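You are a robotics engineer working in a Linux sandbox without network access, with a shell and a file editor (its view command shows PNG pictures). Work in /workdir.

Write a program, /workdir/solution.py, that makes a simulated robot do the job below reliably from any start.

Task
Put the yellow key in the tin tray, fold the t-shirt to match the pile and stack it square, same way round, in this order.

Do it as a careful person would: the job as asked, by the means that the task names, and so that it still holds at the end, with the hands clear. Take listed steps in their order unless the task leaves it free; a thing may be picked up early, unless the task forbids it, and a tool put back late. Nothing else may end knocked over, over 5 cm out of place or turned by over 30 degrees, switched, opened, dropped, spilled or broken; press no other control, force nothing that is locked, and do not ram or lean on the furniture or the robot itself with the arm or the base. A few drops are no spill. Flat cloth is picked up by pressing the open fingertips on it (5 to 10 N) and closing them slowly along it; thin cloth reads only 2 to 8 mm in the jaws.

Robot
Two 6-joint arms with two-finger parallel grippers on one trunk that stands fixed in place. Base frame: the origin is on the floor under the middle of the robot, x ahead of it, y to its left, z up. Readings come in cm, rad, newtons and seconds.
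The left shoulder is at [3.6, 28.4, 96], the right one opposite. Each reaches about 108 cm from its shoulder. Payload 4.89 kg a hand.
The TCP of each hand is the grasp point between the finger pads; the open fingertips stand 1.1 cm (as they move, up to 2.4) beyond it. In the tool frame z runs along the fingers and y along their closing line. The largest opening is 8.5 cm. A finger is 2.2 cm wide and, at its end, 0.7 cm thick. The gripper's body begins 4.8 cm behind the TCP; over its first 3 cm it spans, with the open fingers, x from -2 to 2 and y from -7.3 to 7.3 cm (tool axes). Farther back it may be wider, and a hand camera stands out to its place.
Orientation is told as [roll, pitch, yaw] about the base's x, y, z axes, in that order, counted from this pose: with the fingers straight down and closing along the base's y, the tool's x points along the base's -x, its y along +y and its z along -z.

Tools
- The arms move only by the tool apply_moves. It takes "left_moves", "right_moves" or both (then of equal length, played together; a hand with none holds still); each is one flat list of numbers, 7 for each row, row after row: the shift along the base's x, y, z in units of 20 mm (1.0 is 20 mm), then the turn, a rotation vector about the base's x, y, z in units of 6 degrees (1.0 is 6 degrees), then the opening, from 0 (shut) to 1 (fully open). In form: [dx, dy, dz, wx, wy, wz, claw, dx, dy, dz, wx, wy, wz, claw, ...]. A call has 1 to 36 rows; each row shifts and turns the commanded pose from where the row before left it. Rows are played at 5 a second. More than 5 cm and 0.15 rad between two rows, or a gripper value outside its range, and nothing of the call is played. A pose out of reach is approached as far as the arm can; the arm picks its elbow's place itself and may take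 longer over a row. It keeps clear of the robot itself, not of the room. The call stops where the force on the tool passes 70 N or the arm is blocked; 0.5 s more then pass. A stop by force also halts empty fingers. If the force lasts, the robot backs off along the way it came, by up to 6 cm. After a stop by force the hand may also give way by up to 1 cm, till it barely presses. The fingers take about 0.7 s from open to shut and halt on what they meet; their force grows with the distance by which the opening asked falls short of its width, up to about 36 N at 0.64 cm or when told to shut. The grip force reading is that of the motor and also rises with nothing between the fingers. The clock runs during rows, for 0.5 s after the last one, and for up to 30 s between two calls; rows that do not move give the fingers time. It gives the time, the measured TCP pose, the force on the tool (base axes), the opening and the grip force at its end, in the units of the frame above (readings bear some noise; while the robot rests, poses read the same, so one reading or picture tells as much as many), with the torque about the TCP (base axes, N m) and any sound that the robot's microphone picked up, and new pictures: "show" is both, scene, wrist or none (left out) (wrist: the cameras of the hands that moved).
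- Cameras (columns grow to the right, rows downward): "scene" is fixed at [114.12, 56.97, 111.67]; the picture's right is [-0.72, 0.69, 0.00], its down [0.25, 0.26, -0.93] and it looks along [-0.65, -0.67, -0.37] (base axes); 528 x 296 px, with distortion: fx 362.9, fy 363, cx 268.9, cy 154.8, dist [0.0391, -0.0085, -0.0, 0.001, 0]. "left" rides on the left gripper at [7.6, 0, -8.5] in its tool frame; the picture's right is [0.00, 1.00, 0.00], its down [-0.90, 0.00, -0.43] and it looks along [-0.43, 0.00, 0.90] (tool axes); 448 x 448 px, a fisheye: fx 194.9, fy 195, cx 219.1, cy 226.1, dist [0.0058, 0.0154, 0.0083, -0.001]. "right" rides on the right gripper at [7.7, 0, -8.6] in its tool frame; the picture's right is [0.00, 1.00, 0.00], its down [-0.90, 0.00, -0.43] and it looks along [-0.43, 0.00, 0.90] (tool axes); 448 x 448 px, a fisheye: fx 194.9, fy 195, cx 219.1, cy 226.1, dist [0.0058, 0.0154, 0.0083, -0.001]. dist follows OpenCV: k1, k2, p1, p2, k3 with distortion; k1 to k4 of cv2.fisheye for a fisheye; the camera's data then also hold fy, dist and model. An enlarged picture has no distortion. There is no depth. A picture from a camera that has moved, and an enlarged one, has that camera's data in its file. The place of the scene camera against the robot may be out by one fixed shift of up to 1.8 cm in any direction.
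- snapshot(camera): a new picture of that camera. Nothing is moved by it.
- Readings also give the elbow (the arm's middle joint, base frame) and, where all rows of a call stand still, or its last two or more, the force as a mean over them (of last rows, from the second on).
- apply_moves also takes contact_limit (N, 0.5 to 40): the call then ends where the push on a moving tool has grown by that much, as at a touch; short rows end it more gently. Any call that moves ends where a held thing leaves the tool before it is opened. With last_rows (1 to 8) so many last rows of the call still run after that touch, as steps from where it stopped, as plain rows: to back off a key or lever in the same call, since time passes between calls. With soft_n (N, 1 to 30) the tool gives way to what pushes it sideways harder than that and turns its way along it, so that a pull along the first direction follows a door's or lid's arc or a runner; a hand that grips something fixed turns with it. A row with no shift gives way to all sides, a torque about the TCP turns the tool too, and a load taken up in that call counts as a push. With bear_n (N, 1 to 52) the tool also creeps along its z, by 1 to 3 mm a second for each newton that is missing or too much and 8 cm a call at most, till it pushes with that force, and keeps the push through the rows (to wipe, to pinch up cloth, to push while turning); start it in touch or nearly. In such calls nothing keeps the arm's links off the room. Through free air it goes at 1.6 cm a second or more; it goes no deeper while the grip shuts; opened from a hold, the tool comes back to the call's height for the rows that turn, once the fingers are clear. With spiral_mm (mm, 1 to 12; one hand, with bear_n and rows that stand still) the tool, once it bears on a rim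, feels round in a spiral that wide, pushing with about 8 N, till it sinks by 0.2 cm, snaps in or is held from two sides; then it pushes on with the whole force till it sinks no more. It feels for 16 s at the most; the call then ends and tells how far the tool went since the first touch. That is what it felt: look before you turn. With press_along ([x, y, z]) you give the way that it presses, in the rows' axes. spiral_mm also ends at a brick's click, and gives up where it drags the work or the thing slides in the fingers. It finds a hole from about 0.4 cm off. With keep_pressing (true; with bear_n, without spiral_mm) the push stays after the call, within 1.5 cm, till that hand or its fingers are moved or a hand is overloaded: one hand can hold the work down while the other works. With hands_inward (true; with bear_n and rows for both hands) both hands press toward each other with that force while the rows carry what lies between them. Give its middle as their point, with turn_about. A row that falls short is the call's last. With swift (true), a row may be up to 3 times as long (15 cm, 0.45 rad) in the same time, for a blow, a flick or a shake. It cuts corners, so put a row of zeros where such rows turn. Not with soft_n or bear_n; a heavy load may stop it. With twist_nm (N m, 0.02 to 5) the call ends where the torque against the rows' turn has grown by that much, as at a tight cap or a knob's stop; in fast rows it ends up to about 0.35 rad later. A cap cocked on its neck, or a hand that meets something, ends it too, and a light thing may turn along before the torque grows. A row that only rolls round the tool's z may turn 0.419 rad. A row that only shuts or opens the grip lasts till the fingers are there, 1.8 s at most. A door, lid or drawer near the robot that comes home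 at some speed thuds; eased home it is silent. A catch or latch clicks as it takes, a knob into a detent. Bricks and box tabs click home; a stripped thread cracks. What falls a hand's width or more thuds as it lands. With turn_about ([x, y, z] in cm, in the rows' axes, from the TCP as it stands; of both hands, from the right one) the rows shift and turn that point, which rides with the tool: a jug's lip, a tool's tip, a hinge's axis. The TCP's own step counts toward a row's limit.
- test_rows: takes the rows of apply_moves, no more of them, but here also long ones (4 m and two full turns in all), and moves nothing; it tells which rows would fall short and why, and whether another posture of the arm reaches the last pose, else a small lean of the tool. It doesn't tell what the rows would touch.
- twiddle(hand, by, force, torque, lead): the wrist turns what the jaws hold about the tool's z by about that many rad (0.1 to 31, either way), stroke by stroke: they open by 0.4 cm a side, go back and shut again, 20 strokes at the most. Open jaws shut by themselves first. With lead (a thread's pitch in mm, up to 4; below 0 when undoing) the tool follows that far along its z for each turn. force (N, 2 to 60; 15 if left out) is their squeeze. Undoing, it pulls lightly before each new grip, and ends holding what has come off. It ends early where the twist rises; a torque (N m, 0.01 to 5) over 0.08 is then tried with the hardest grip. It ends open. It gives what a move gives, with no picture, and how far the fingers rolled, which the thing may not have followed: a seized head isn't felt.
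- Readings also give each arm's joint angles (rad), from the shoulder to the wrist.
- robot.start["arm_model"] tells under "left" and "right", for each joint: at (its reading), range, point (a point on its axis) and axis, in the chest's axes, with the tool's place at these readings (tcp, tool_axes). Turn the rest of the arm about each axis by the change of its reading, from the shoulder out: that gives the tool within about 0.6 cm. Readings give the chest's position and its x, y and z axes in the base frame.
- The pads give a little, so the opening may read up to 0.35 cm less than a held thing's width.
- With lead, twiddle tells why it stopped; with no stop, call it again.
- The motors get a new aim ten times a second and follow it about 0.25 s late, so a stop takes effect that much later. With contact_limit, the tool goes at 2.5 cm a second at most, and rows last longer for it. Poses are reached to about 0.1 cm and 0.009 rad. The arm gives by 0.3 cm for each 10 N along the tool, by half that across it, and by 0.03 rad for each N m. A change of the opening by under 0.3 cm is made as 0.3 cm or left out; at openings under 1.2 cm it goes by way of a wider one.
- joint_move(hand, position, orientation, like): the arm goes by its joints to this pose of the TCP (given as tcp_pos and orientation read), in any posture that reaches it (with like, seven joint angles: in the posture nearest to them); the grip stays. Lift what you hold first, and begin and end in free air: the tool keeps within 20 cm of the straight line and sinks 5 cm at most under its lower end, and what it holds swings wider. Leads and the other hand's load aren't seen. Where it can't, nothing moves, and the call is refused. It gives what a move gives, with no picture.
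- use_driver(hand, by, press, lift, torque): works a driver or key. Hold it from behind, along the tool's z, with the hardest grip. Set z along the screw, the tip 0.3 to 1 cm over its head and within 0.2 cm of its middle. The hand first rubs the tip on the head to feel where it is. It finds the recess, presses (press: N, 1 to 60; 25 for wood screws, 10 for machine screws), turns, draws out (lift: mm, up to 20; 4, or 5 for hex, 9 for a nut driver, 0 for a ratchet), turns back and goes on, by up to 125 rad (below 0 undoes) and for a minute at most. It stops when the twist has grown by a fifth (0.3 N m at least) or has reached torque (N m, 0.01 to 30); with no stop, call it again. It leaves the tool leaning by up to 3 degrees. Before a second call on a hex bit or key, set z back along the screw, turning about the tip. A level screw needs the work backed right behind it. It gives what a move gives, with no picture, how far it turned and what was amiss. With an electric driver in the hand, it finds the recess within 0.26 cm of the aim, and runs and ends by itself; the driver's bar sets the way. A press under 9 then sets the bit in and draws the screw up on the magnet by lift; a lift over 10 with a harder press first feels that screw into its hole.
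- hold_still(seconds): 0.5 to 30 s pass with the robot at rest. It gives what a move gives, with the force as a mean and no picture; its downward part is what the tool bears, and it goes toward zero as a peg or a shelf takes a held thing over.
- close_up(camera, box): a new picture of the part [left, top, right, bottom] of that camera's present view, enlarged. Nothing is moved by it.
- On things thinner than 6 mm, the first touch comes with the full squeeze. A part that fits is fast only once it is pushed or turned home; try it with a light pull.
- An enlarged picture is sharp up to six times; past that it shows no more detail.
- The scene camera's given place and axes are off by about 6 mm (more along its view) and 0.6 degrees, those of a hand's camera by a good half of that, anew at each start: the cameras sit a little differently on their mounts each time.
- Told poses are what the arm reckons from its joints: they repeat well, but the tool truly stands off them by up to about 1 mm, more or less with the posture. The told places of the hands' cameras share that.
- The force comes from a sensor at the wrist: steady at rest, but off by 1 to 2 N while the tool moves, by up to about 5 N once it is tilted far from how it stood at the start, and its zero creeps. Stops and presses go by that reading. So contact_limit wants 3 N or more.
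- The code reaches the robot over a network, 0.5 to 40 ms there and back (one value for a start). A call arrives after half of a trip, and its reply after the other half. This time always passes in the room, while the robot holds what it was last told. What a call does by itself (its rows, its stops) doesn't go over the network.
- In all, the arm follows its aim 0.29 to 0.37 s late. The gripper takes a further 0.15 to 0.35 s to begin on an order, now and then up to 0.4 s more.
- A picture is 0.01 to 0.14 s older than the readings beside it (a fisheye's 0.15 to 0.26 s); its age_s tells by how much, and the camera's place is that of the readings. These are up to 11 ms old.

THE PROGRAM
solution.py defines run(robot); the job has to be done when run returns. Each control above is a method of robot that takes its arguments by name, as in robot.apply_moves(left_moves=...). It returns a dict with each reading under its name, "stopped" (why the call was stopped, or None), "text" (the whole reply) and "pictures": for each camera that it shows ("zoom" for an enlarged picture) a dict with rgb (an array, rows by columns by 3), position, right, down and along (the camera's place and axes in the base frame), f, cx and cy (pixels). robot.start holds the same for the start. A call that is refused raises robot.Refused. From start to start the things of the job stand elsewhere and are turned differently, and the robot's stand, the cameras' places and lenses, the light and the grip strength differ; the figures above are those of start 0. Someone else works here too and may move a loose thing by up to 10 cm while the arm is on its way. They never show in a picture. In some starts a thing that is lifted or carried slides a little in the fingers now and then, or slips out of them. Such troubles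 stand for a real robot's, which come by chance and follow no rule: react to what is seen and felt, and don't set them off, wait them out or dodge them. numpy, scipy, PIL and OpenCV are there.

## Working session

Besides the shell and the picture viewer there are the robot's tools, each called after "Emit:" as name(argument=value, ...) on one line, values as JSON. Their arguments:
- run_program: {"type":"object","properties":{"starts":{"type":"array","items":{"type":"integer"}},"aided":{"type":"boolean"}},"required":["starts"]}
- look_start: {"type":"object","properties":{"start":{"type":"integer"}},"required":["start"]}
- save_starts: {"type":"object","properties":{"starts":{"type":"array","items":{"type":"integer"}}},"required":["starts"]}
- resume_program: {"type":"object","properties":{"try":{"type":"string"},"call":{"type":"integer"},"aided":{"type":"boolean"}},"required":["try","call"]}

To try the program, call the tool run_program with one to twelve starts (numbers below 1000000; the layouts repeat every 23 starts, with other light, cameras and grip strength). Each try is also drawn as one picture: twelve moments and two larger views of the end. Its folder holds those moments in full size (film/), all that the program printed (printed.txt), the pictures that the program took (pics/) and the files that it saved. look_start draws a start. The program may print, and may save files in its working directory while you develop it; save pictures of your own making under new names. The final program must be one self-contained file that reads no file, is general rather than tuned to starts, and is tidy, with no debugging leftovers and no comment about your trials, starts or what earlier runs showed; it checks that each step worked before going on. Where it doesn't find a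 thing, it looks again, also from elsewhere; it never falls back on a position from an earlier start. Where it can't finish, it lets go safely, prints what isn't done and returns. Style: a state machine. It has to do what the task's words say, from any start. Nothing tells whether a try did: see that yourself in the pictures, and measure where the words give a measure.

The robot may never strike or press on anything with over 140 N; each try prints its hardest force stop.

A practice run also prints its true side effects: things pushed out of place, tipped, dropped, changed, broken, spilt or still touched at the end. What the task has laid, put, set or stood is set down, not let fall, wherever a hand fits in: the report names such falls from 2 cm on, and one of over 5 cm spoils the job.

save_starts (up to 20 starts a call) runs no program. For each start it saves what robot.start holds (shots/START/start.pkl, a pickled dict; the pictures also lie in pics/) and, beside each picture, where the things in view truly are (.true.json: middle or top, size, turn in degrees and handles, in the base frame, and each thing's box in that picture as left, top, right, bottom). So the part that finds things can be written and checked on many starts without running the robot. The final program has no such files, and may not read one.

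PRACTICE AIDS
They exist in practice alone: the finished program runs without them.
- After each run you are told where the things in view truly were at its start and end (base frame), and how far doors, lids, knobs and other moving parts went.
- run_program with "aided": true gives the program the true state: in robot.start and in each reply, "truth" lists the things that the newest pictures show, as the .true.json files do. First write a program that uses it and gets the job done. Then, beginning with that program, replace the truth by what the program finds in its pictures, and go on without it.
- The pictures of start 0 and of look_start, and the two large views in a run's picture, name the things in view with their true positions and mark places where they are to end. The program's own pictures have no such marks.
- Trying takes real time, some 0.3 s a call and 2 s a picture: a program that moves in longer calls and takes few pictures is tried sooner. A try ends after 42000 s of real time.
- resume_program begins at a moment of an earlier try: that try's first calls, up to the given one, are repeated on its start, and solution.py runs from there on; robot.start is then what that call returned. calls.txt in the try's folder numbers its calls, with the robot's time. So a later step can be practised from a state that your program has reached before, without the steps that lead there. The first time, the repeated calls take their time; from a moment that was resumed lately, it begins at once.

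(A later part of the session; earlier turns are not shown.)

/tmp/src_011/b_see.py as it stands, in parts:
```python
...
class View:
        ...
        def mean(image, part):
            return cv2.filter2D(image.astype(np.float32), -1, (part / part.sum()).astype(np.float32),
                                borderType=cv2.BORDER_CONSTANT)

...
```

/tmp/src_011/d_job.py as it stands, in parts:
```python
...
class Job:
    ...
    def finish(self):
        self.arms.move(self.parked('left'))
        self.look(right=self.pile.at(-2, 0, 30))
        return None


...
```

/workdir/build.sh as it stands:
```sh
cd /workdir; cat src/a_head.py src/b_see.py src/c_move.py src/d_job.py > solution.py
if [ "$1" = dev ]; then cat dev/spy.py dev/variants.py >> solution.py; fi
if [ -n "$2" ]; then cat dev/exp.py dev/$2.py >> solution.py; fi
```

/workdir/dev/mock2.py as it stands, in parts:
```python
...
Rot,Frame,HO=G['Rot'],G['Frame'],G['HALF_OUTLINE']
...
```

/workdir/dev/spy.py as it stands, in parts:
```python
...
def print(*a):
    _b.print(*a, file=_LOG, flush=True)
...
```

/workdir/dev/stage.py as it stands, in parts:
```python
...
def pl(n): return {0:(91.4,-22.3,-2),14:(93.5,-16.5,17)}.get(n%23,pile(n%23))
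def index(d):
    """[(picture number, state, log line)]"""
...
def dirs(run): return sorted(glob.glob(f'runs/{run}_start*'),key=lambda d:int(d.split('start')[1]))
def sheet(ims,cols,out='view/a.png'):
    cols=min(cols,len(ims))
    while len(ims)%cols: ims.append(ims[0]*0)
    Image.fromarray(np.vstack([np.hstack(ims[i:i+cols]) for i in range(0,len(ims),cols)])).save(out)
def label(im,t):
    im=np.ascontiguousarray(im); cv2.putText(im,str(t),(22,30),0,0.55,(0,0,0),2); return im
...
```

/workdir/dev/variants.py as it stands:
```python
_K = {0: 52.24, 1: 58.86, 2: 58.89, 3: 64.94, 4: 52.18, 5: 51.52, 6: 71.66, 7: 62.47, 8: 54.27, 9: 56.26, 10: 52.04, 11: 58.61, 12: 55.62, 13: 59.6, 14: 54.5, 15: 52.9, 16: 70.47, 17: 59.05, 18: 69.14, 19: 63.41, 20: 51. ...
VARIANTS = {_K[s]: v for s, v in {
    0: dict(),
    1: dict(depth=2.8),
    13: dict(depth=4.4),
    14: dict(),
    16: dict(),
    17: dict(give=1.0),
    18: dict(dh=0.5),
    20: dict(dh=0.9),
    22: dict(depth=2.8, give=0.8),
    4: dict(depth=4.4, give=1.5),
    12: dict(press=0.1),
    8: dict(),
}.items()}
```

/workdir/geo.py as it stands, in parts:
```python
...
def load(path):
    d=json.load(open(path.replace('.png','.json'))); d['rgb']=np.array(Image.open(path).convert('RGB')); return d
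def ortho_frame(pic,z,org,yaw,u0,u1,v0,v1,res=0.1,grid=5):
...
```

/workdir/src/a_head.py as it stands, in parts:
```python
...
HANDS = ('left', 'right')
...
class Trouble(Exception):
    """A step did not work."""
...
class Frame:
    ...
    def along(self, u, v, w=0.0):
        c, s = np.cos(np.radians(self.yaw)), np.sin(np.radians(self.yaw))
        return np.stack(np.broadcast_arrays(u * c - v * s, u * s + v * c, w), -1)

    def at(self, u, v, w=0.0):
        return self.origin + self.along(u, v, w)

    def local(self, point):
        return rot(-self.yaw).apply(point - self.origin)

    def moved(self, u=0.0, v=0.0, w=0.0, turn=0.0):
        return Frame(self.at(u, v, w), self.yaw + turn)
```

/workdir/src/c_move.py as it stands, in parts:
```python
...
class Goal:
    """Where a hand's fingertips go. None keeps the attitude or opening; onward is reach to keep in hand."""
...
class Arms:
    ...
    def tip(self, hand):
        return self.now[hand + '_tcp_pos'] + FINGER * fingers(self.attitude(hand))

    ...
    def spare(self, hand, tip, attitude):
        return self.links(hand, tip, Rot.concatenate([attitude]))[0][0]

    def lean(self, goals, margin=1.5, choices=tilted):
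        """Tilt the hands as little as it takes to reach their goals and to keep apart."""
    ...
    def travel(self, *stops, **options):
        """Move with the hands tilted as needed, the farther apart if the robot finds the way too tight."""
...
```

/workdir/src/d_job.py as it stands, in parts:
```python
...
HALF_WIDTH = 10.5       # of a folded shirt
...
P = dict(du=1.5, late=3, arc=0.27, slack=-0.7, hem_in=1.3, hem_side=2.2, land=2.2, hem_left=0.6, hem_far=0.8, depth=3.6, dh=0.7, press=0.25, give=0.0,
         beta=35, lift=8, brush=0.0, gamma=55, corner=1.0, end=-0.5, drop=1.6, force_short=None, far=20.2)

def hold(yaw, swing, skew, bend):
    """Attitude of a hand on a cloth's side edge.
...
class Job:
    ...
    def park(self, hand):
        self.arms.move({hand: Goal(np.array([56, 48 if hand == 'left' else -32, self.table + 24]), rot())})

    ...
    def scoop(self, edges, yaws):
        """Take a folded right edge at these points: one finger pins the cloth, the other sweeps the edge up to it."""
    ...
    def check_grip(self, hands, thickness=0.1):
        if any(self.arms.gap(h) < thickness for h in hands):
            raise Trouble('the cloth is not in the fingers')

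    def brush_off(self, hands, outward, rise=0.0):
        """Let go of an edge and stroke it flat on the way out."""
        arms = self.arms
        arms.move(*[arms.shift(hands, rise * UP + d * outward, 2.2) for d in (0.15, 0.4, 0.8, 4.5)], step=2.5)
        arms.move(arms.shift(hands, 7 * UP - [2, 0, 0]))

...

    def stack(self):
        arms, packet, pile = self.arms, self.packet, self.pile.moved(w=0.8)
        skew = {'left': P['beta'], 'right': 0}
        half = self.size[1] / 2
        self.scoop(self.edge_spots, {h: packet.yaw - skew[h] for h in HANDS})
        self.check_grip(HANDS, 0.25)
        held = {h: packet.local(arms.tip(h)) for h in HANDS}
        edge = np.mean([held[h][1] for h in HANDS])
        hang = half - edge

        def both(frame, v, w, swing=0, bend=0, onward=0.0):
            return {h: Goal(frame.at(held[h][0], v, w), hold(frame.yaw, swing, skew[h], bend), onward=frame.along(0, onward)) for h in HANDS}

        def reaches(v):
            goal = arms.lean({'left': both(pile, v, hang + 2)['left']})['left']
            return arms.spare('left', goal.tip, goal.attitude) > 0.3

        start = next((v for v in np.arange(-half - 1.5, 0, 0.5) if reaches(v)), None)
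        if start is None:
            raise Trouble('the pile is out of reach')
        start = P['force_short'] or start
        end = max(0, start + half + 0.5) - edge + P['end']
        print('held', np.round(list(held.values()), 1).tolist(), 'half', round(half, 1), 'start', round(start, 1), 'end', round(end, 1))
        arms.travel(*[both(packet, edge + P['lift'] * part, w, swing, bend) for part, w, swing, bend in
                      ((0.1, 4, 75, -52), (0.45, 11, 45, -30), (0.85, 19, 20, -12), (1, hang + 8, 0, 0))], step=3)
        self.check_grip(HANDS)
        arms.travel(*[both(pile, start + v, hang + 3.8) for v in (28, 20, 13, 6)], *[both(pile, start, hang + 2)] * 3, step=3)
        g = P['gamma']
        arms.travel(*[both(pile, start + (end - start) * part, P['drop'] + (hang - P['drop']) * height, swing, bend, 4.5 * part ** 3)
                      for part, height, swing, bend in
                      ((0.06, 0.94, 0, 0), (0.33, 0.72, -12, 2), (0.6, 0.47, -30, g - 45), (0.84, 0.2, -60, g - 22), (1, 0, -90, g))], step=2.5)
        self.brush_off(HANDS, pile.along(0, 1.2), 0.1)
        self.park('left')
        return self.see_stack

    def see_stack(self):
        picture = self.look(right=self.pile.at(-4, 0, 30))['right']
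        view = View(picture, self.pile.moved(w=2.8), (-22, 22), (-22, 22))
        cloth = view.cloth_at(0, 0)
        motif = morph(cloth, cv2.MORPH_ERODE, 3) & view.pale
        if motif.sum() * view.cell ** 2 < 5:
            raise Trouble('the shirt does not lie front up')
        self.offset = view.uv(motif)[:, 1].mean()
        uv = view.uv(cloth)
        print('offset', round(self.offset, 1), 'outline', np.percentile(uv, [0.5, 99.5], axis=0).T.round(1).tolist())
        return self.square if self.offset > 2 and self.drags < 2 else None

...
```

View /workdir/view/a.png

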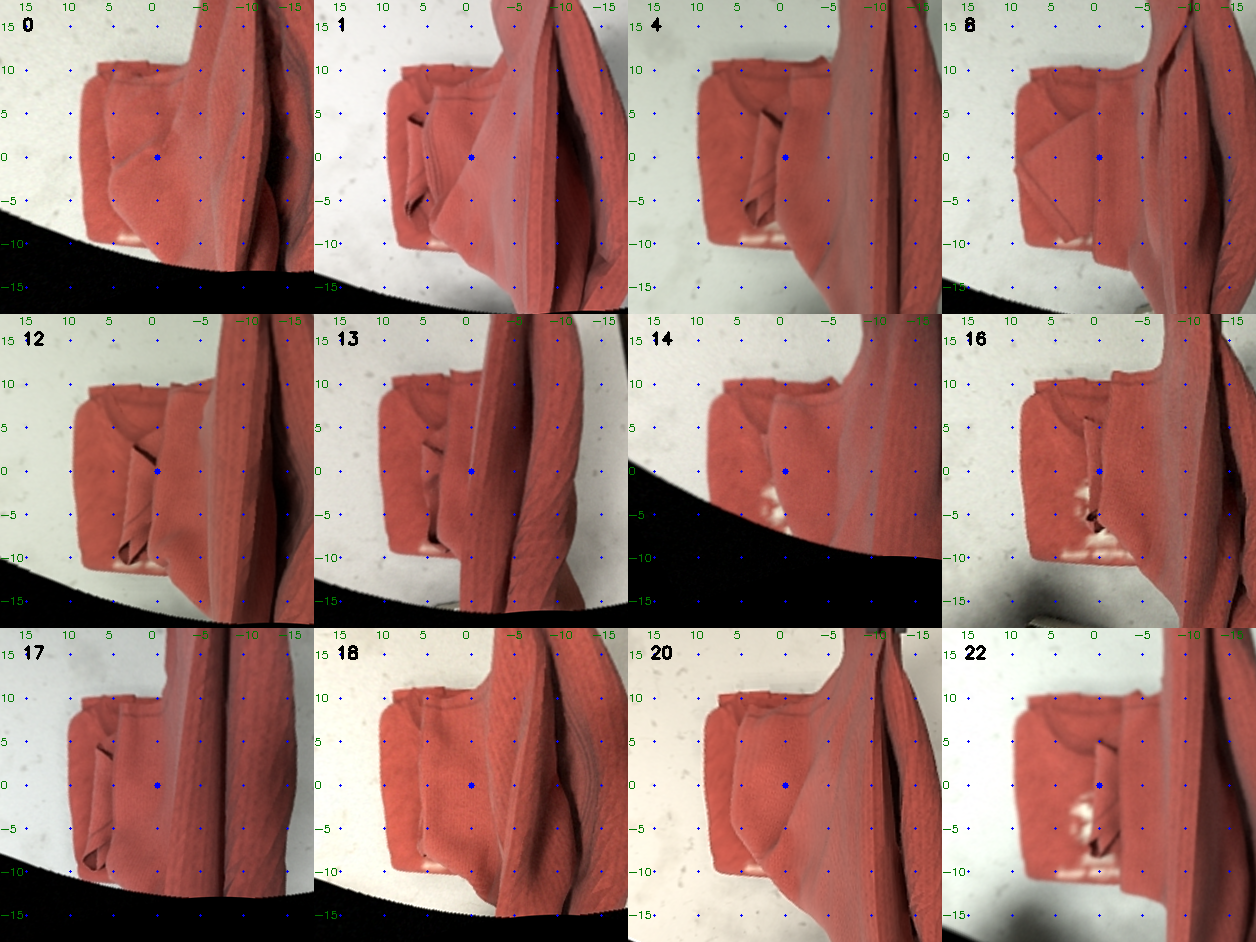

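```bash
cd /workdir; python3 - <<'E'
p='src/d_job.py'; s=open(p).read()
a=s.index('    def stack(self)'); b=s.index('    def see_stack')
s=s[:a]+'''    def stack(self):
        """Hang the packet by its right edge, trail its lower side over the pile and lay the rest back on it."""
        arms, packet, pile = self.arms, self.packet, self.pile.moved(w=0.8)
        skew = {'left': P['beta'], 'right': 0}
        self.scoop(self.edge_spots, {h: packet.yaw - skew[h] for h in HANDS})
        self.check_grip(HANDS, 0.25)
        held = {h: packet.local(arms.tip(h)) for h in HANDS}
        edge = np.mean([held[h][1] for h in HANDS])

        def both(frame, v, w, swing=0, bend=0, onward=0.0):
            return {h: Goal(frame.at(held[h][0] + P['ahead'], v, w), hold(frame.yaw, swing, skew[h], bend), onward=frame.along(0, onward)) for h in HANDS}

        def reaches(v):
            goal = arms.lean({'left': both(pile, v, P['high'])['left']})['left']
            return arms.spare('left', goal.tip, goal.attitude) > 0.4

        start = next((v for v in np.arange(P['start'], -3, 0.5) if reaches(v)), None)
        if start is None:
            raise Trouble('the pile is out of reach')
        start = P['force_short'] or start
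        height = P['high'] + min(P['higher'], start - P['start'])
        end = (self.right_edge + HALF_WIDTH) / 2 - P['caught']
        print('held', np.round(list(held.values()), 1).tolist(), 'R', round(self.right_edge, 1), 'start', round(start, 1), 'height', height, 'end', round(end, 1))
        arms.travel(*[both(packet, edge + P['lift'] * part, w, swing, bend) for part, w, swing, bend in
                      ((0.1, 4, 75, -52), (0.45, 11, 45, -30), (0.85, 19, 20, -12), (1, height + 4, 0, 0))], step=3)
        self.check_grip(HANDS)
        arms.travel(*[both(pile, start + v, height) for v in (28, 20, 13, 6, 0, 0)], step=3)
        g = P['gamma']
        arms.travel(*[both(pile, max(start, end - v), w, swing, bend, onward) for v, w, swing, bend, onward in
                      ((19, 20, 0, 0, 0), (15.5, 14.5, -12, 2, 0), (9.5, 9, -30, g - 45, 1), (3.8, 4.7, -60, g - 22, 3), (0, P['drop'], -90, g, 5))], step=2.5)
        self.brush_off(HANDS, pile.along(0, 1.2), 0.1)
        self.park('left')
        return self.see_stack

'''+s[b:]
s=s.replace("dh=0.7,","dh=0.4,").replace("corner=1.0, end=-0.5,","corner=2.0, start=-11.0, high=25.0, higher=2.5, caught=2.6, ahead=0.3,")
s=s.replace("return self.square if self.offset > 2 and self.drags < 2 else None","return None")
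open(p,'w').write(s)
E
cat > dev/x3.py <<'E'
def experiment(job, arms):
    job.pile = Frame(np.array([80.1, -27.6, 77.4]), 14); job.packet = Frame(np.array([65.2, 19.8, 74.1]), 1.6); job.right_edge = 10.3
    P.update(XP)
    for s in (job.see_packet, job.stack, job.see_stack):
        print('STATE', s.__name__); s()
XP = dict()
E
cat > dev/res.py <<'E'
"""Sheet for resumed stack tries: left grip, touch-down, end."""
import sys; sys.path.insert(0,'/workdir/dev')
from stage import *
ims=[]
for run in sys.argv[1:]:
    d=dirs(run)[0]; p=pl(int(d.split('start')[1])); L=sorted(glob.glob(d+'/pics/*_left.png')); R=sorted(glob.glob(d+'/pics/*_right.png'))
    t=open(d+'/log.txt').read(); print(run,[re.findall(r'f=\[[^,]*,[^,]*, ([^\]]*)\] gap=([\d.]+)',l) for l in t.split('\n') if 'PIC' in l][1:-1],re.findall(r'\n(held.*|offset.*|.*Trouble.*|.*SHORT.*)',t))
    for f in (L[-4],R[-5]): ims.append(label(np.array(Image.open(f).convert('RGB').crop((130,110,330,310)).resize((340,340),Image.LANCZOS)),run))
    ims+= [cv2.resize(np.ascontiguousarray(ortho_frame(load(f),z,p[:2],p[2],-18,18,-18,18,0.105)),(340,340)) for f,z in ((R[-3],78.8),(R[-1],80))]
sheet(ims,4,'view/b.png')
E
sh build.sh dev; python3 dev/mock2.py q 13 17 14 | cut -c1-400; sh build.sh dev x3
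```

```text
13 t 102 {'reachl': (0.1, 90), 'cam': (3.8, 40), 'j6': (58.3, 49), 'x': (40.6, 58), 'reachr': (0.6, 94), 'apart': (1.0, 90)} ['[ 37.3 -26.    0. ] [  0. -26. -14.]', '[37.3 26.   0. ] [ -0. -32.  -9.]', 'start -5.0 height 27.5 end 7.8'] packet [76. 24.  3.]
17 t 99 {'reachl': (0.2, 88), 'cam': (6.0, 25), 'j6': (75.8, 48), 'x': (30.9, 56), 'reachr': (0.7, 82), 'apart': (0.8, 88)} ['[ 37.3 -26.    0. ] [  0. -22.  -4.]', '[37.3 26.   0. ] [ 0.  0. -4.]', 'start -4.5 height 27.5 end 7.8'] packet [66. 19.  1.]
14 t 101 {'reachl': (0.3, 21), 'cam': (2.6, 78), 'j6': (58.5, 48), 'x': (41.1, 57), 'reachr': (0.0, 55), 'apart': (-0.1, 90)} ['[ 37.3 -26.    0. ] [  0. -22. -12.]', '[37.3 26.   0. ] [ -0. -28.  -2.]', 'start -11.0 height 25.0 end 7.9'] packet [77. 34.  1.]
```

Emit:
resume_program(try="015_start16", call=41)

```text
start 16: the program ran to its end; ended at 124 s after 19 calls; force stops 0; side effects: none; picture: runs/019_start16/film.png
truly, at the start (base frame, cm): yellow key middle [54.5, -4.2, 74.9], turned 170.0 degrees; key tray top [55.0, -27.0, 74.4], turned -90.0 degrees; red t-shirt middle [76.1, 20.8, 74.2], its own corners (two of the hem, then the upper outer ends) [[50.3, 2.3, 74.2], [50.0, 38.8, 74.3], [88.5, 48.4, 74.3], [89.1, -6.5, 74.3]], the middle of its top edge [98.5, 21.0, 74.2], 100% lying open; tin tray middle [55.0, -27.0, 75.1], turned -90.0 degrees; folded red t-shirt middle [80.1, -27.6, 77.1], turned -76.0 degrees; folded red t-shirt middle [80.3, -27.7, 75.0], turned -79.0 degrees
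truly, at the end (base frame, cm): yellow key middle [55.0, -26.9, 75.3], turned -180.0 degrees; key tray top [55.0, -27.0, 74.4], turned -90.0 degrees; red t-shirt middle [80.3, -28.8, 79.5], its own corners (two of the hem, then the upper outer ends) [[89.1, -18.7, 78.8], [92.0, -30.5, 78.3], [80.0, -22.7, 78.2], [85.5, -32.0, 80.3]], the middle of its top edge [92.9, -27.4, 79.3], 28% lying open; folded red t-shirt middle [80.1, -27.6, 77.1], turned -76.0 degrees; folded red t-shirt middle [80.3, -27.7, 75.0], turned -79.0 degrees; tin tray middle [55.0, -27.0, 75.1], turned -90.0 degrees; switch carton middle [62.0, 82.0, 74.9], turned -96.0 degrees
```

```bash
cd /workdir; sed -i 's/^XP = .*/XP = dict(force_short=-6.5, dh=0.25, depth=4.0)/' dev/x3.py; sh build.sh dev x3
```

```text
(no output)
```

Emit:
resume_program(try="015_start16", call=41)

```text
start 16: the program ran to its end; ended at 123 s after 19 calls; force stops 0; side effects: none; picture: runs/020_start16/film.png
truly, at the start (base frame, cm): yellow key middle [54.5, -4.2, 74.9], turned 170.0 degrees; key tray top [55.0, -27.0, 74.4], turned -90.0 degrees; red t-shirt middle [76.1, 20.8, 74.2], its own corners (two of the hem, then the upper outer ends) [[50.3, 2.3, 74.2], [50.0, 38.8, 74.3], [88.5, 48.4, 74.3], [89.1, -6.5, 74.3]], the middle of its top edge [98.5, 21.0, 74.2], 100% lying open; tin tray middle [55.0, -27.0, 75.1], turned -90.0 degrees; folded red t-shirt middle [80.1, -27.6, 77.1], turned -76.0 degrees; folded red t-shirt middle [80.3, -27.7, 75.0], turned -79.0 degrees
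truly, at the end (base frame, cm): yellow key middle [55.0, -26.9, 75.3], turned -180.0 degrees; key tray top [55.0, -27.0, 74.4], turned -90.0 degrees; red t-shirt middle [80.0, -27.9, 79.7], its own corners (two of the hem, then the upper outer ends) [[89.2, -19.0, 78.8], [91.7, -31.2, 78.3], [80.7, -23.1, 78.2], [84.8, -31.7, 79.9]], the middle of its top edge [92.8, -27.3, 80.4], 26% lying open; folded red t-shirt middle [80.1, -27.6, 77.1], turned -76.0 degrees; folded red t-shirt middle [80.3, -27.7, 75.0], turned -79.0 degrees; tin tray middle [55.0, -27.0, 75.1], turned -90.0 degrees; switch carton middle [62.0, 82.0, 74.9], turned -96.0 degrees
```

```bash
cd /workdir; python3 dev/res.py 019 020
```

```text
019 [[('5.9', '0.64'), ('4.3', '0.64')], [('0.6', '0.56'), ('-1.2', '0.64')], [('1.3', '0.56'), ('-1.2', '0.64')], [('0.6', '0.56'), ('1.6', '0.64')]] ['held [[-8.4, -8.8, 0.7], [7.8, -7.6, 0.8]] R 10.3 start -11.0 height 25.0 end 7.8', 'offset -2.4 outline [[-10.6, 12.2], [-10.6, 9.0]]']
020 [[('4.5', '0.6'), ('4.9', '0.6')], [('0.5', '0.48'), ('-2.1', '0.6')], [('1.9', '0.48'), ('-1.5', '0.6')], [('1.9', '0.48'), ('1.5', '0.56')]] ['held [[-8.3, -8.4, 0.7], [7.9, -7.3, 0.8]] R 10.3 start -6.5 height 27.5 end 7.8', 'offset -1.4 outline [[-10.4, 12.0], [-10.0, 9.4]]']
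```

View /workdir/view/b.png

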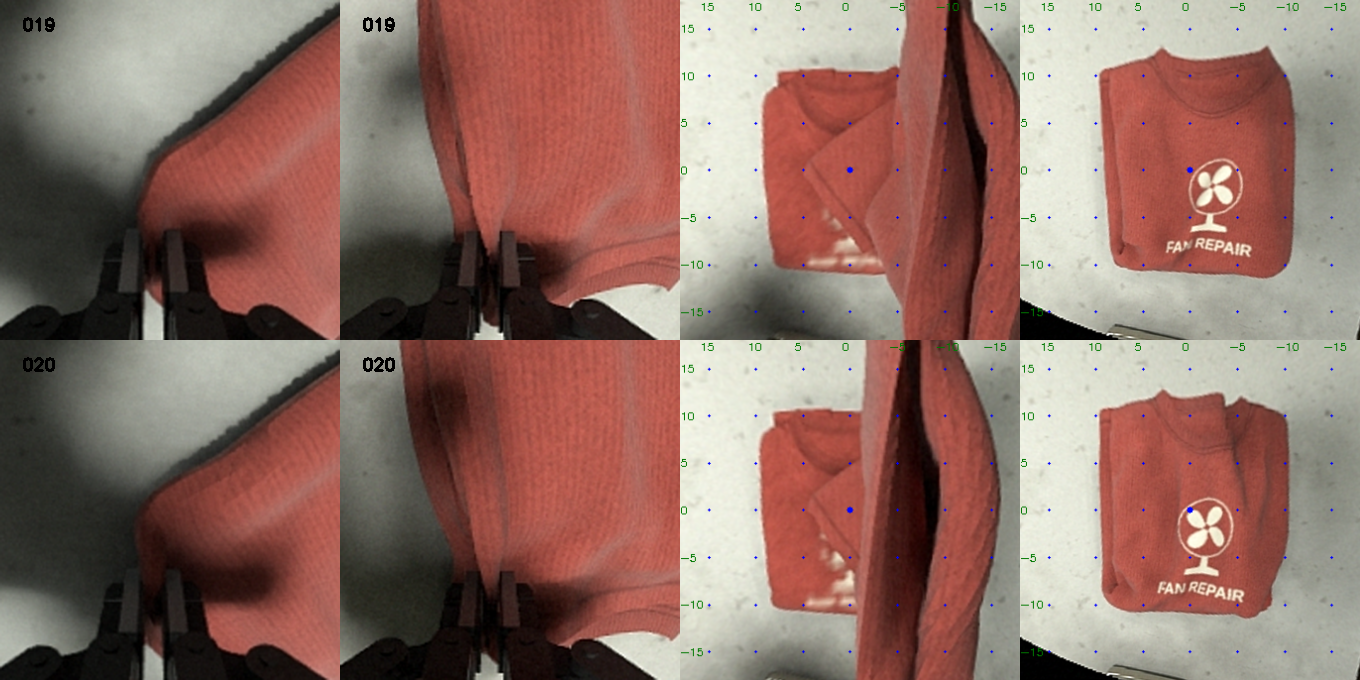

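```bash
cd /workdir; wc -l src/*; cat src/d_job.py
```

```text
   47 src/a_head.py
  249 src/b_see.py
  158 src/c_move.py
  425 src/d_job.py
  879 total


# ---------------------------------------------------------------- the job

PINCH = 3.6             # opening from which flat cloth is pinched
SCOOP = 5.0             # opening from which a folded edge is taken
KEY_HEAD = -1.9         # from the middle of the key to the middle of its head
HALF_WIDTH = 10.5       # of a folded shirt
PILE_HEIGHT = 4.1
SLEEVE_SPOTS = [(37.3, 26), (38, 24.8), (35.5, 25), (38.5, 23.5), (33.5, 23.8), (37, 22.3)]
HAND_CORNERS = np.array([(a * x, b * y, z) for x, y, z in ((1.1, 2.5, 0), (1.1, 2.7, 2), (1.1, 2.9, 3.7), (1.4, 4.4, 5), (2, 4.9, 7))
                         for a in (-1, 0, 1) for b in (-1, 1)])
P = dict(du=1.5, late=3, arc=0.27, slack=-0.7, hem_in=1.3, hem_side=2.2, land=2.2, hem_left=0.6, hem_far=0.8, depth=3.6, dh=0.4, press=0.25, give=0.0,
         beta=35, lift=8, brush=0.0, gamma=55, corner=2.0, start=-11.0, high=25.0, higher=2.5, caught=2.6, ahead=0.3, drop=1.6, force_short=None, far=20.2)


def hold(yaw, swing, skew, bend):
    """Attitude of a hand on a cloth's side edge.

    The cloth leaves the edge downward, or swung to the left; the fingers point into it, skewed
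    ahead, and bent out of its plane.
    """
    return rot(yaw) * rot(roll=swing) * rot(pitch=skew) * rot(roll=bend)


class Job:
    """A state machine: each state does one step, checks it and returns the next state."""

    def __init__(self, robot):
        self.arms = Arms(robot)
        self.setbacks = self.misses = self.drags = 0
        self.table = self.edge = None
        self.touched = np.inf
        self.shirt = self.pile = self.tray = self.key = self.packet = None

    # ---- shared moves

    def look(self, **places):
        """Hold hand cameras over places and take their pictures; after a miss, from elsewhere."""
        turn = 2.4 * self.misses
        aside = (self.misses > 0) * np.array([-5 * np.cos(turn), 7 * np.sin(turn), 0])
        goals = {h: Goal(place + aside + [9.5, 0, -9.4], rot(pitch=10), FULL_OPENING) for h, place in places.items()}
        return self.arms.travel(goals, show='wrist')['pictures']

    def around(self, picture, point, height, reach):
        frame = Frame(np.array([point[0], point[1], self.table + height]))
        return View(picture, frame, (-reach, reach), (-reach, reach))

    def park(self, hand):
        self.arms.move({hand: Goal(np.array([56, 48 if hand == 'left' else -32, self.table + 24]), rot())})

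    def pinch(self, hands, inward):
        """Press the open fingertips on the cloth and shut them along it; the inner finger stays put."""
        arms = self.arms
        if max(arms.touch(h, 4) for h in hands) > self.table + 1.1:
            raise Trouble('something is in the way of the fingers')
        slide = inward * PINCH / 2
        stops = [arms.shift(hands, -0.24 * UP)]
        stops += [arms.shift(hands, (0.07 * t - 0.24) * UP + (t - 0.2) * slide, PINCH * (1 - t)) for t in (0.25, 0.5, 0.75, 1)]
        stops += [arms.shift(hands, -0.17 * UP + slide)] * 3
        arms.move(*stops)
        self.check_grip(hands)

    def scoop(self, edges, yaws):
        """Take a folded right edge at these points: one finger pins the cloth, the other sweeps the edge up to it."""
        arms, hands = self.arms, list(edges)
        wide = P['depth'] + 0.8

        def tilt(gap):
            return np.degrees(np.arcsin(P['dh'] / (max(gap, 0.8) + 0.7)))

        goals = arms.lean({h: Goal(edges[h] + rot(yaws[h]).apply([0, 2.5, 0]), rot(yaws[h], roll=tilt(wide))) for h in hands}, choices=level)
        jaws = {h: goals[h].attitude.apply([0, 1, 0]) for h in hands}
        spots = {h: edges[h] + (wide / 2 - 0.8) * jaws[h] for h in hands}
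        for hand in hands:
            arms.move({hand: Goal(spots[hand] + 9 * UP, goals[hand].attitude, wide)})
        arms.move({h: Goal(spots[h] + 2 * UP) for h in hands}, step=4)
        for hand in hands:
            arms.touch(hand, 4)
        pins = {h: arms.tip(h) + wide / 2 * jaws[h] - P['press'] * UP for h in hands}

        def sweep(hand, gap, opening):
            roll = Rot.from_rotvec(np.cross(jaws[hand], UP) * (tilt(gap) - tilt(wide)), degrees=True)
            longer = 0.0235 * ((wide - 1.2) ** 2 - (gap - 1.2) ** 2)
            give = P['give'] * (1 - gap / wide) * (jaws[hand] - jaws[hand][2] * UP)
            return Goal(pins[hand] - max(gap, 0.6) / 2 * roll.apply(jaws[hand]) + longer * UP - give, roll * goals[hand].attitude, opening)

        gaps = np.r_[wide, np.linspace(wide, 0, 7), 0, 0]
        arms.move(*[{h: sweep(h, gap, opening) for h in hands} for gap, opening in zip(gaps, gaps[1:])])

    def check_grip(self, hands, thickness=0.1):
        if any(self.arms.gap(h) < thickness for h in hands):
            raise Trouble('the cloth is not in the fingers')

    def brush_off(self, hands, outward, rise=0.0):
        """Let go of an edge and stroke it flat on the way out."""
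        arms = self.arms
        arms.move(*[arms.shift(hands, rise * UP + d * outward, 2.2) for d in (0.15, 0.4, 0.8, 4.5)], step=2.5)
        arms.move(arms.shift(hands, 7 * UP - [2, 0, 0]))

    def let_go(self):
        """Set down whatever the hands hold, and lift them clear."""
        arms = self.arms
        holding = [h for h in HANDS if arms.opening[h] < 2 and arms.gap(h) > arms.opening[h] + 0.1]
        if holding:
            ahead = max(0, self.edge + 5 - min(arms.tip(h)[0] for h in holding))
            if ahead:
                arms.move(arms.shift(holding, [ahead, 0, 0]))
            depth = min(arms.tip(h)[2] for h in holding) - self.table - 1.5
            if depth > 0.5:
                arms.move(arms.shift(holding, -depth * UP), step=1, contact_limit=4)
            arms.move(arms.shift(holding, 0 * UP, 3.4))
        low = [h for h in HANDS if arms.tip(h)[2] < arms.floor + 12]
        if low:
            arms.move(arms.shift(low, 12 * UP - [2, 0, 0]))

    # ---- the key

    def survey(self):
        z = self.arms.base['left'][2]
        pictures = self.look(left=np.array([68, 32, z + 22]), right=np.array([66, -16, z + 16]))
        self.table = self.arms.floor = table_height(pictures)
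        self.edge = table_edge(pictures['left'], self.table)
        self.shirt = find_shirt(pictures['left'], self.table) or self.shirt
        self.pile = find_pile(pictures['right'], self.table + PILE_HEIGHT - 0.8) or self.pile
        self.key = find_key(self.around(pictures['right'], (68, -8), 1.2, 30)) or self.key
        self.tray = find_tray(self.around(pictures['right'], (68, -16), 1.8, 30)) or self.tray
        for name in ('shirt', 'pile', 'key', 'tray'):
            if getattr(self, name) is None:
                raise Trouble(f'the {name} is not in view')
        return self.take_key

    def take_key(self):
        arms = self.arms
        for _ in range(4):
            yaw = (self.key.yaw + 90) % 180 - 90
            above = self.key.at(KEY_HEAD, 0, 6)
            picture = arms.move({'right': Goal(above, rot(yaw), 4.4)}, show='wrist')['pictures']['right']
            key = find_key(self.around(picture, above, 1.2, 17))
            if key is None:
                raise Trouble('the key is not where it was')
            self.key = key
            if np.linalg.norm(key.at(KEY_HEAD, 0, 6) - above) < 2:
                break
        head = self.key.at(KEY_HEAD, 0)
        yaw += (self.key.yaw - yaw + 90) % 180 - 90
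        arms.move({'right': Goal(head + 3 * UP, rot(yaw))}, {'right': Goal(head + 1.4 * UP)}, step=3)
        ground = arms.touch('right', 5) + 0.25
        arms.move(arms.shift(['right'], 0.6 * UP), arms.shift(['right'], 0.6 * UP, 1.3))
        arms.move(arms.shift(['right'], 4.3 * UP))
        if not 1.5 < arms.gap('right') < 2.6:
            raise Trouble('the key is not in the fingers')
        self.touched = self.table = arms.floor = min(ground, self.touched)
        self.key_turn = self.key.yaw - yaw
        return self.put_key

    def carry_key(self, *goals, **options):
        reply = self.arms.move(*[{'right': goal} for goal in goals], **options)
        if self.arms.gap('right') < 1.5:
            raise Trouble('the key has slipped out of the fingers')
        return reply

    def put_key(self):
        arms = self.arms
        for _ in range(4):
            yaw = np.degrees(arms.attitude('right').as_euler('xyz')[2])
            yaw = min((self.tray.yaw + k for k in (-180, 0, 180) if abs(self.tray.yaw + k) < 115), key=lambda a: abs(a - yaw))
            above = Frame(np.array([*self.tray.origin[:2], self.table]), yaw).at(5.5, 0, 4.8)
            picture = self.carry_key(Goal(above, rot(yaw)), show='wrist')['pictures']['right']
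            tray = find_tray(self.around(picture, self.tray.origin, 1.8, 19))
            if tray is None:
                raise Trouble('the tray is not where it was')
            old, self.tray = self.tray, tray
            if np.linalg.norm((tray.origin - old.origin)[:2]) < 2:
                break
        yaw += (self.tray.yaw - yaw + 90) % 180 - 90
        spot = Frame(self.tray.origin, yaw + self.key_turn).at(KEY_HEAD, 0)
        self.carry_key(Goal(spot + 3 * UP, rot(yaw)), Goal(spot + 0.6 * UP), step=3)
        arms.touch('right')
        arms.move(arms.shift(['right'], 0 * UP, 3.4), arms.shift(['right'], 6 * UP))
        self.key = self.tray
        return self.check_key

    def check_key(self):
        """Look for the key and the tray at a slant, at which the tin does not glare."""
        middle = (self.tray.origin + self.key.origin) / 2
        picture = self.look(right=middle + [-13, 0, 25])['right']
        key, tray = find_key(self.around(picture, middle, 1.3, 27)), find_tray(self.around(picture, middle, 1.8, 27))
        self.key, self.tray = key or self.key, tray or self.tray
        if key is None or tray is None:
            raise Trouble('the key and the tray are not both in view')
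        inside = np.all(np.abs(tray.local(key.at(np.array([-3.5, 3.5]), 0))[:, :2]) < [5.6, 4.3])
        return self.see_shirt if inside else self.take_key

    # ---- the sides

    def shirt_view(self, part):
        """Look at the shirt from above and place it anew by that part of its outline."""
        x, y, _ = self.shirt.at(17, 0)
        picture = self.look(left=np.array([min(x, 82), y, self.table + 40]))['left']
        view = View(picture, self.shirt.moved(w=self.table + 0.5 - self.shirt.origin[2]), (-12, 62), (-38, 38))
        shirt, share = fit_outline([view], OUTLINE[part], self.shirt)
        print('share', round(share, 2))
        if share < 0.5:
            self.shirt = find_shirt(picture, self.table) or self.shirt
            raise Trouble('the shirt is not where it was')
        self.shirt = shirt.moved(w=self.table - shirt.origin[2])
        return view

    def edges(self, view, us):
        """The right and left edge of the cloth at these places along the shirt, from its middle line."""
        return [self.shirt.local(view.frame.at(us, v))[:, 1] for v in view.sides(view.cloth_at(25, 0), us)]

    def see_shirt(self):
        self.park('right')
        self.shirt_view(OUTLINE[:, 0] >= 0)
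        return self.fold_right

    def sleeve_grip(self, side):
        """A spot on a sleeve, and an attitude in which the left hand gets there clear of the pile."""
        for u, v in np.roll(SLEEVE_SPOTS, -self.misses, axis=0):
            spot = self.shirt.at(u, side * v)
            for attitude in self.arms.reaching('left', spot, self.shirt.yaw):
                corners = spot + attitude.apply(HAND_CORNERS)
                beside = np.any(np.abs(self.pile.local(corners)[:, :2]) > [12.6, 11.6], axis=1)
                if np.all(beside | (corners[:, 2] > self.table + PILE_HEIGHT)):
                    return spot, attitude
        raise Trouble('a sleeve is out of reach')

    def fold_side(self, side, crease):
        """Turn one side in by its sleeve, so that the crease lies that far from the shirt's middle."""
        arms, shirt = self.arms, self.shirt
        inward = shirt.along(0, -side)
        spot, attitude = self.sleeve_grip(side)
        print('spot', shirt.local(spot).round(1), attitude.as_euler('xyz', degrees=True).round())
        arms.move({'left': Goal(spot + 8 * UP, attitude, PINCH)}, {'left': Goal(spot + 1.8 * UP)})
        self.pinch(['left'], inward)
        start = arms.tip('left')
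        turn = attitude.as_euler('xyz', degrees=True)[2] - shirt.yaw
        way = 2 * (side * shirt.local(spot)[1] - PINCH / 2 - crease + P['slack'])
        end = start + way * inward
        end[2] = self.table + (1.7 if side < 0 else 2.1)
        stops = []
        for angle in np.linspace(0, np.pi, 9)[1:]:
            part = (1 - np.cos(angle)) / 2
            tip = start + (end - start) * part + shirt.along(P['du'] * part ** P['late'], 0, P['arc'] * way * np.sin(angle))
            stops.append({'left': Goal(tip, rot(shirt.yaw + turn * (1 - part), 0, side * 42 * part), onward=4.5 * part * inward)})
        arms.travel(*stops, step=4)
        self.check_grip(['left'])
        self.brush_off(['left'], inward, 0.4)

    def fold_right(self):
        self.fold_side(-1, HALF_WIDTH)
        return self.see_half

    def see_half(self):
        right, _ = self.edges(self.shirt_view(OUTLINE[:, 1] > -7), np.array([3.0, 12, 22, 32, 38, 42]))
        print('right edge', right.round(1))
        self.right_edge = -np.median(right)
        return self.fold_right if right[4] < -24 else self.fold_left

    def fold_left(self):
        self.fold_side(1, np.clip(2 * HALF_WIDTH - self.right_edge, HALF_WIDTH - 0.7, HALF_WIDTH + 0.7))
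        return self.see_strip

    def see_strip(self):
        view = self.shirt_view(np.abs(OUTLINE[:, 1]) < 7)
        right, left = self.edges(view, np.array([3.0, 12, 22, 32, 38, 42]))
        print('edges', right.round(1), left.round(1))
        if left[4] > 24:
            return self.fold_left
        strip = view.cloth_at(25, 0)
        us = np.linspace(4, 42, 20)
        right, left = view.sides(strip, us)
        slope, offset = np.polyfit(us, (right + left) / 2, 1)
        self.apart = min(np.mean((left - right)[:2]) / 2, 11.3) - P['hem_side']
        vs = offset + self.apart * np.array([1, -1])
        hem = view.ends(strip, vs)[0]
        self.strip = view.frame.moved(hem.mean(), offset, -0.5, np.degrees(np.arctan(slope)))
        self.hem_spots = {h: view.frame.at(u + P['hem_in'], v, -0.5) for h, u, v in zip(HANDS, hem, vs)}
        return self.fold_hem

    # ---- the hem

    def plan_drag(self):
        """Where the crease will lie once the strip is dragged within both arms' reach."""
        hem, tail = self.strip.at(2, 0), self.strip.at(38, 0)
        goal = np.array([max(31, self.edge - 18.5), 0, self.table])
        goal[1] = min(tail[1], hem[1] + (goal[0] - hem[0]) * np.tan(np.radians(self.strip.yaw)))
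        for point in np.linspace(hem, goal, 12):
            tail = point + 36 * (tail - point) / np.linalg.norm(tail - point)
        return Frame(goal, np.degrees(np.arctan2(tail[1] - goal[1], tail[0] - goal[0]))).moved(21)

    def on_hem(self, frame, u, w, pitch, onward=0.0):
        return {h: Goal(frame.at(u, side * self.apart, w), rot(frame.yaw, pitch) * rot(-90 * side), onward=frame.along(onward, 0))
                for h, side in zip(HANDS, (1, -1))}

    def hem_arc(self, crease, angles):
        for angle in angles:
            radius = 20.2 - 2.2 * np.sin(np.radians(angle))
            yield self.on_hem(crease, radius * np.cos(np.radians(angle)), P['land'] + (radius - P['land']) * np.sin(np.radians(angle)),
                              np.interp(angle, [0, 160], [-25, 20]), np.interp(angle, [0, 90], [4.5, 0]))

    def fold_hem(self):
        arms, strip, spots = self.arms, self.strip, self.hem_spots
        crease = self.plan_drag()
        attitudes = {h: arms.reaching(h, spots[h], strip.yaw + turn)[:1] for h, turn in zip(HANDS, (-90, 90))}
        if not all(attitudes.values()):
            raise Trouble('the hem is out of reach')
        arms.move(*[{h: Goal(spots[h] + strip.along(0, side * v, w), attitudes[h][0], PINCH) for h, side in zip(HANDS, (1, -1))}
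                    for v, w in ((4, 11), (0, 6), (0, 1.5))])
        self.pinch(HANDS, strip.along(1, 0))
        lifted = {h: Goal(spots[h] + strip.along(1, 0, 3), attitudes[h][0]) for h in HANDS}
        pictures = arms.travel(lifted, self.on_hem(crease, -21, 6, 20), *self.hem_arc(crease, (135, 110, 85)), step=4, show='wrist')['pictures']
        self.check_grip(HANDS)
        views = [View(pictures[h], crease.moved(w=0.4), (8, 40), (-20, 20)) for h in HANDS]
        pieces = [view.cloth_at(15, 0) for view in views]
        far = np.median([view.ends(piece, np.linspace(-7, 7, 9))[1] for view, piece in zip(views, pieces)])
        us = np.linspace(11, far - 4, 8)
        middle = (views[0].sides(pieces[0], us)[1] + views[1].sides(pieces[1], us)[0]) / 2
        collar, share = fit_outline(views, OUTLINE[(np.abs(OUTLINE[:, 1]) < 9.5) & (OUTLINE[:, 0] > 40)], crease.moved(far - 48.8, middle.mean()))
        neck = crease.local(collar.at(NECK, 0))[0] if share > 0.7 else far - 0.4
        turn = np.clip(np.degrees(np.arctan(np.polyfit(us, middle, 1)[0])), -6, 6)
        print('far', round(far, 1), 'middle', middle[[0, -1]].round(1), 'neck', round(neck, 1), 'share', round(share, 2))
        crease = crease.moved(neck, middle[-1], turn=turn).moved(P['hem_far'] - 23.5)
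        arms.travel(*self.hem_arc(crease.moved(0, P['hem_left']), (60, 40, 20, 0)), step=4)
        self.brush_off(HANDS, crease.along(1, 0), P['brush'])
        self.packet = crease.moved(11.6)
        return self.see_packet

    # ---- the pile

    def see_packet(self):
        self.pile.origin[2] = self.table + PILE_HEIGHT - 0.8
        pictures = self.look(left=self.packet.at(-2, 0, 30), right=self.pile.at(-4, 0, 30))
        for _ in range(2):
            view = View(pictures['right'], self.pile, (-22, 22), (-22, 22))
            self.pile, *self.pile_size = rectangle(view, view.cloth_at(0, 0))
            view = View(pictures['left'], self.packet.moved(w=0.8), (-22, 22), (-22, 22))
            self.packet, *self.size = rectangle(view, view.cloth_at(0, 0))
            self.packet.origin[2] = self.table
        print('packet', self.packet, np.round(self.size, 1), 'pile', self.pile, np.round(self.pile_size, 1))
        if self.size[0] > 30 or self.size[1] > 28:
            raise Trouble('the shirt is not folded to the size of the pile')
        us = np.array([P['corner'], P['far']]) - self.size[0] / 2
        vs = view.sides(view.cloth_at(0, 0), np.maximum(us, 2.5 - self.size[0] / 2))[0]
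        self.edge_spots = {h: view.frame.at(u, v, -0.8) for h, u, v in zip(HANDS, us, vs)}
        return self.stack

    def stack(self):
        """Hang the packet by its right edge, trail its lower side over the pile and lay the rest back on it."""
        arms, packet, pile = self.arms, self.packet, self.pile.moved(w=0.8)
        skew = {'left': P['beta'], 'right': 0}
        self.scoop(self.edge_spots, {h: packet.yaw - skew[h] for h in HANDS})
        self.check_grip(HANDS, 0.25)
        held = {h: packet.local(arms.tip(h)) for h in HANDS}
        edge = np.mean([held[h][1] for h in HANDS])

        def both(frame, v, w, swing=0, bend=0, onward=0.0):
            return {h: Goal(frame.at(held[h][0] + P['ahead'], v, w), hold(frame.yaw, swing, skew[h], bend), onward=frame.along(0, onward)) for h in HANDS}

        def reaches(v):
            goal = arms.lean({'left': both(pile, v, P['high'])['left']})['left']
            return arms.spare('left', goal.tip, goal.attitude) > 0.4

        start = next((v for v in np.arange(P['start'], -3, 0.5) if reaches(v)), None)
        if start is None:
            raise Trouble('the pile is out of reach')
        start = P['force_short'] or start
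        height = P['high'] + min(P['higher'], start - P['start'])
        end = (self.right_edge + HALF_WIDTH) / 2 - P['caught']
        print('held', np.round(list(held.values()), 1).tolist(), 'R', round(self.right_edge, 1), 'start', round(start, 1), 'height', height, 'end', round(end, 1))
        arms.travel(*[both(packet, edge + P['lift'] * part, w, swing, bend) for part, w, swing, bend in
                      ((0.1, 4, 75, -52), (0.45, 11, 45, -30), (0.85, 19, 20, -12), (1, height + 4, 0, 0))], step=3)
        self.check_grip(HANDS)
        arms.travel(*[both(pile, start + v, height) for v in (28, 20, 13, 6, 0, 0)], step=3)
        g = P['gamma']
        arms.travel(*[both(pile, max(start, end - v), w, swing, bend, onward) for v, w, swing, bend, onward in
                      ((19, 20, 0, 0, 0), (15.5, 14.5, -12, 2, 0), (9.5, 9, -30, g - 45, 1), (3.8, 4.7, -60, g - 22, 3), (0, P['drop'], -90, g, 5))], step=2.5)
        self.brush_off(HANDS, pile.along(0, 1.2), 0.1)
        self.park('left')
        return self.see_stack

    def see_stack(self):
        picture = self.look(right=self.pile.at(-4, 0, 30))['right']
        view = View(picture, self.pile.moved(w=2.8), (-22, 22), (-22, 22))
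        cloth = view.cloth_at(0, 0)
        motif = morph(cloth, cv2.MORPH_ERODE, 3) & view.pale
        if motif.sum() * view.cell ** 2 < 5:
            raise Trouble('the shirt does not lie front up')
        self.offset = view.uv(motif)[:, 1].mean()
        uv = view.uv(cloth)
        print('offset', round(self.offset, 1), 'outline', np.percentile(uv, [0.5, 99.5], axis=0).T.round(1).tolist())
        return None

    def square(self):
        """Draw the shirt to the right by the middle of its edge."""
        arms, pile = self.arms, self.pile.moved(w=0.8)
        self.drags += 1
        edge = self.offset - self.size[1] / 2
        self.scoop({'right': pile.at(0, edge + 0.3)}, {'right': pile.yaw})
        self.check_grip(['right'], 0.3)
        arms.move(arms.shift(['right'], pile.along(0, -1.5, 1)), arms.shift(['right'], pile.along(0, -self.offset - 0.5, 1)), step=1.5)
        self.brush_off(['right'], pile.along(0, -1))
        return self.see_stack


def run(robot):
    job = Job(robot)
    again = {job.take_key: job.check_key, job.put_key: job.check_key, job.fold_right: job.see_half, job.fold_left: job.see_strip,
             job.fold_hem: job.see_strip, job.stack: job.see_packet, job.square: job.see_stack}
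    state, failed = job.survey, None
    for _ in range(45):
        print('STATE', state.__name__, job.arms.now['time'])
        try:
            done, state = state, state()
            if done == failed:
                job.misses = 0
        except (Trouble, robot.Refused) as trouble:
            print('TROUBLE', trouble)
            job.misses += 1
            job.let_go()
            failed, state = state, again.get(state, state) if job.misses < 4 else None
        if state is None:
            return
```

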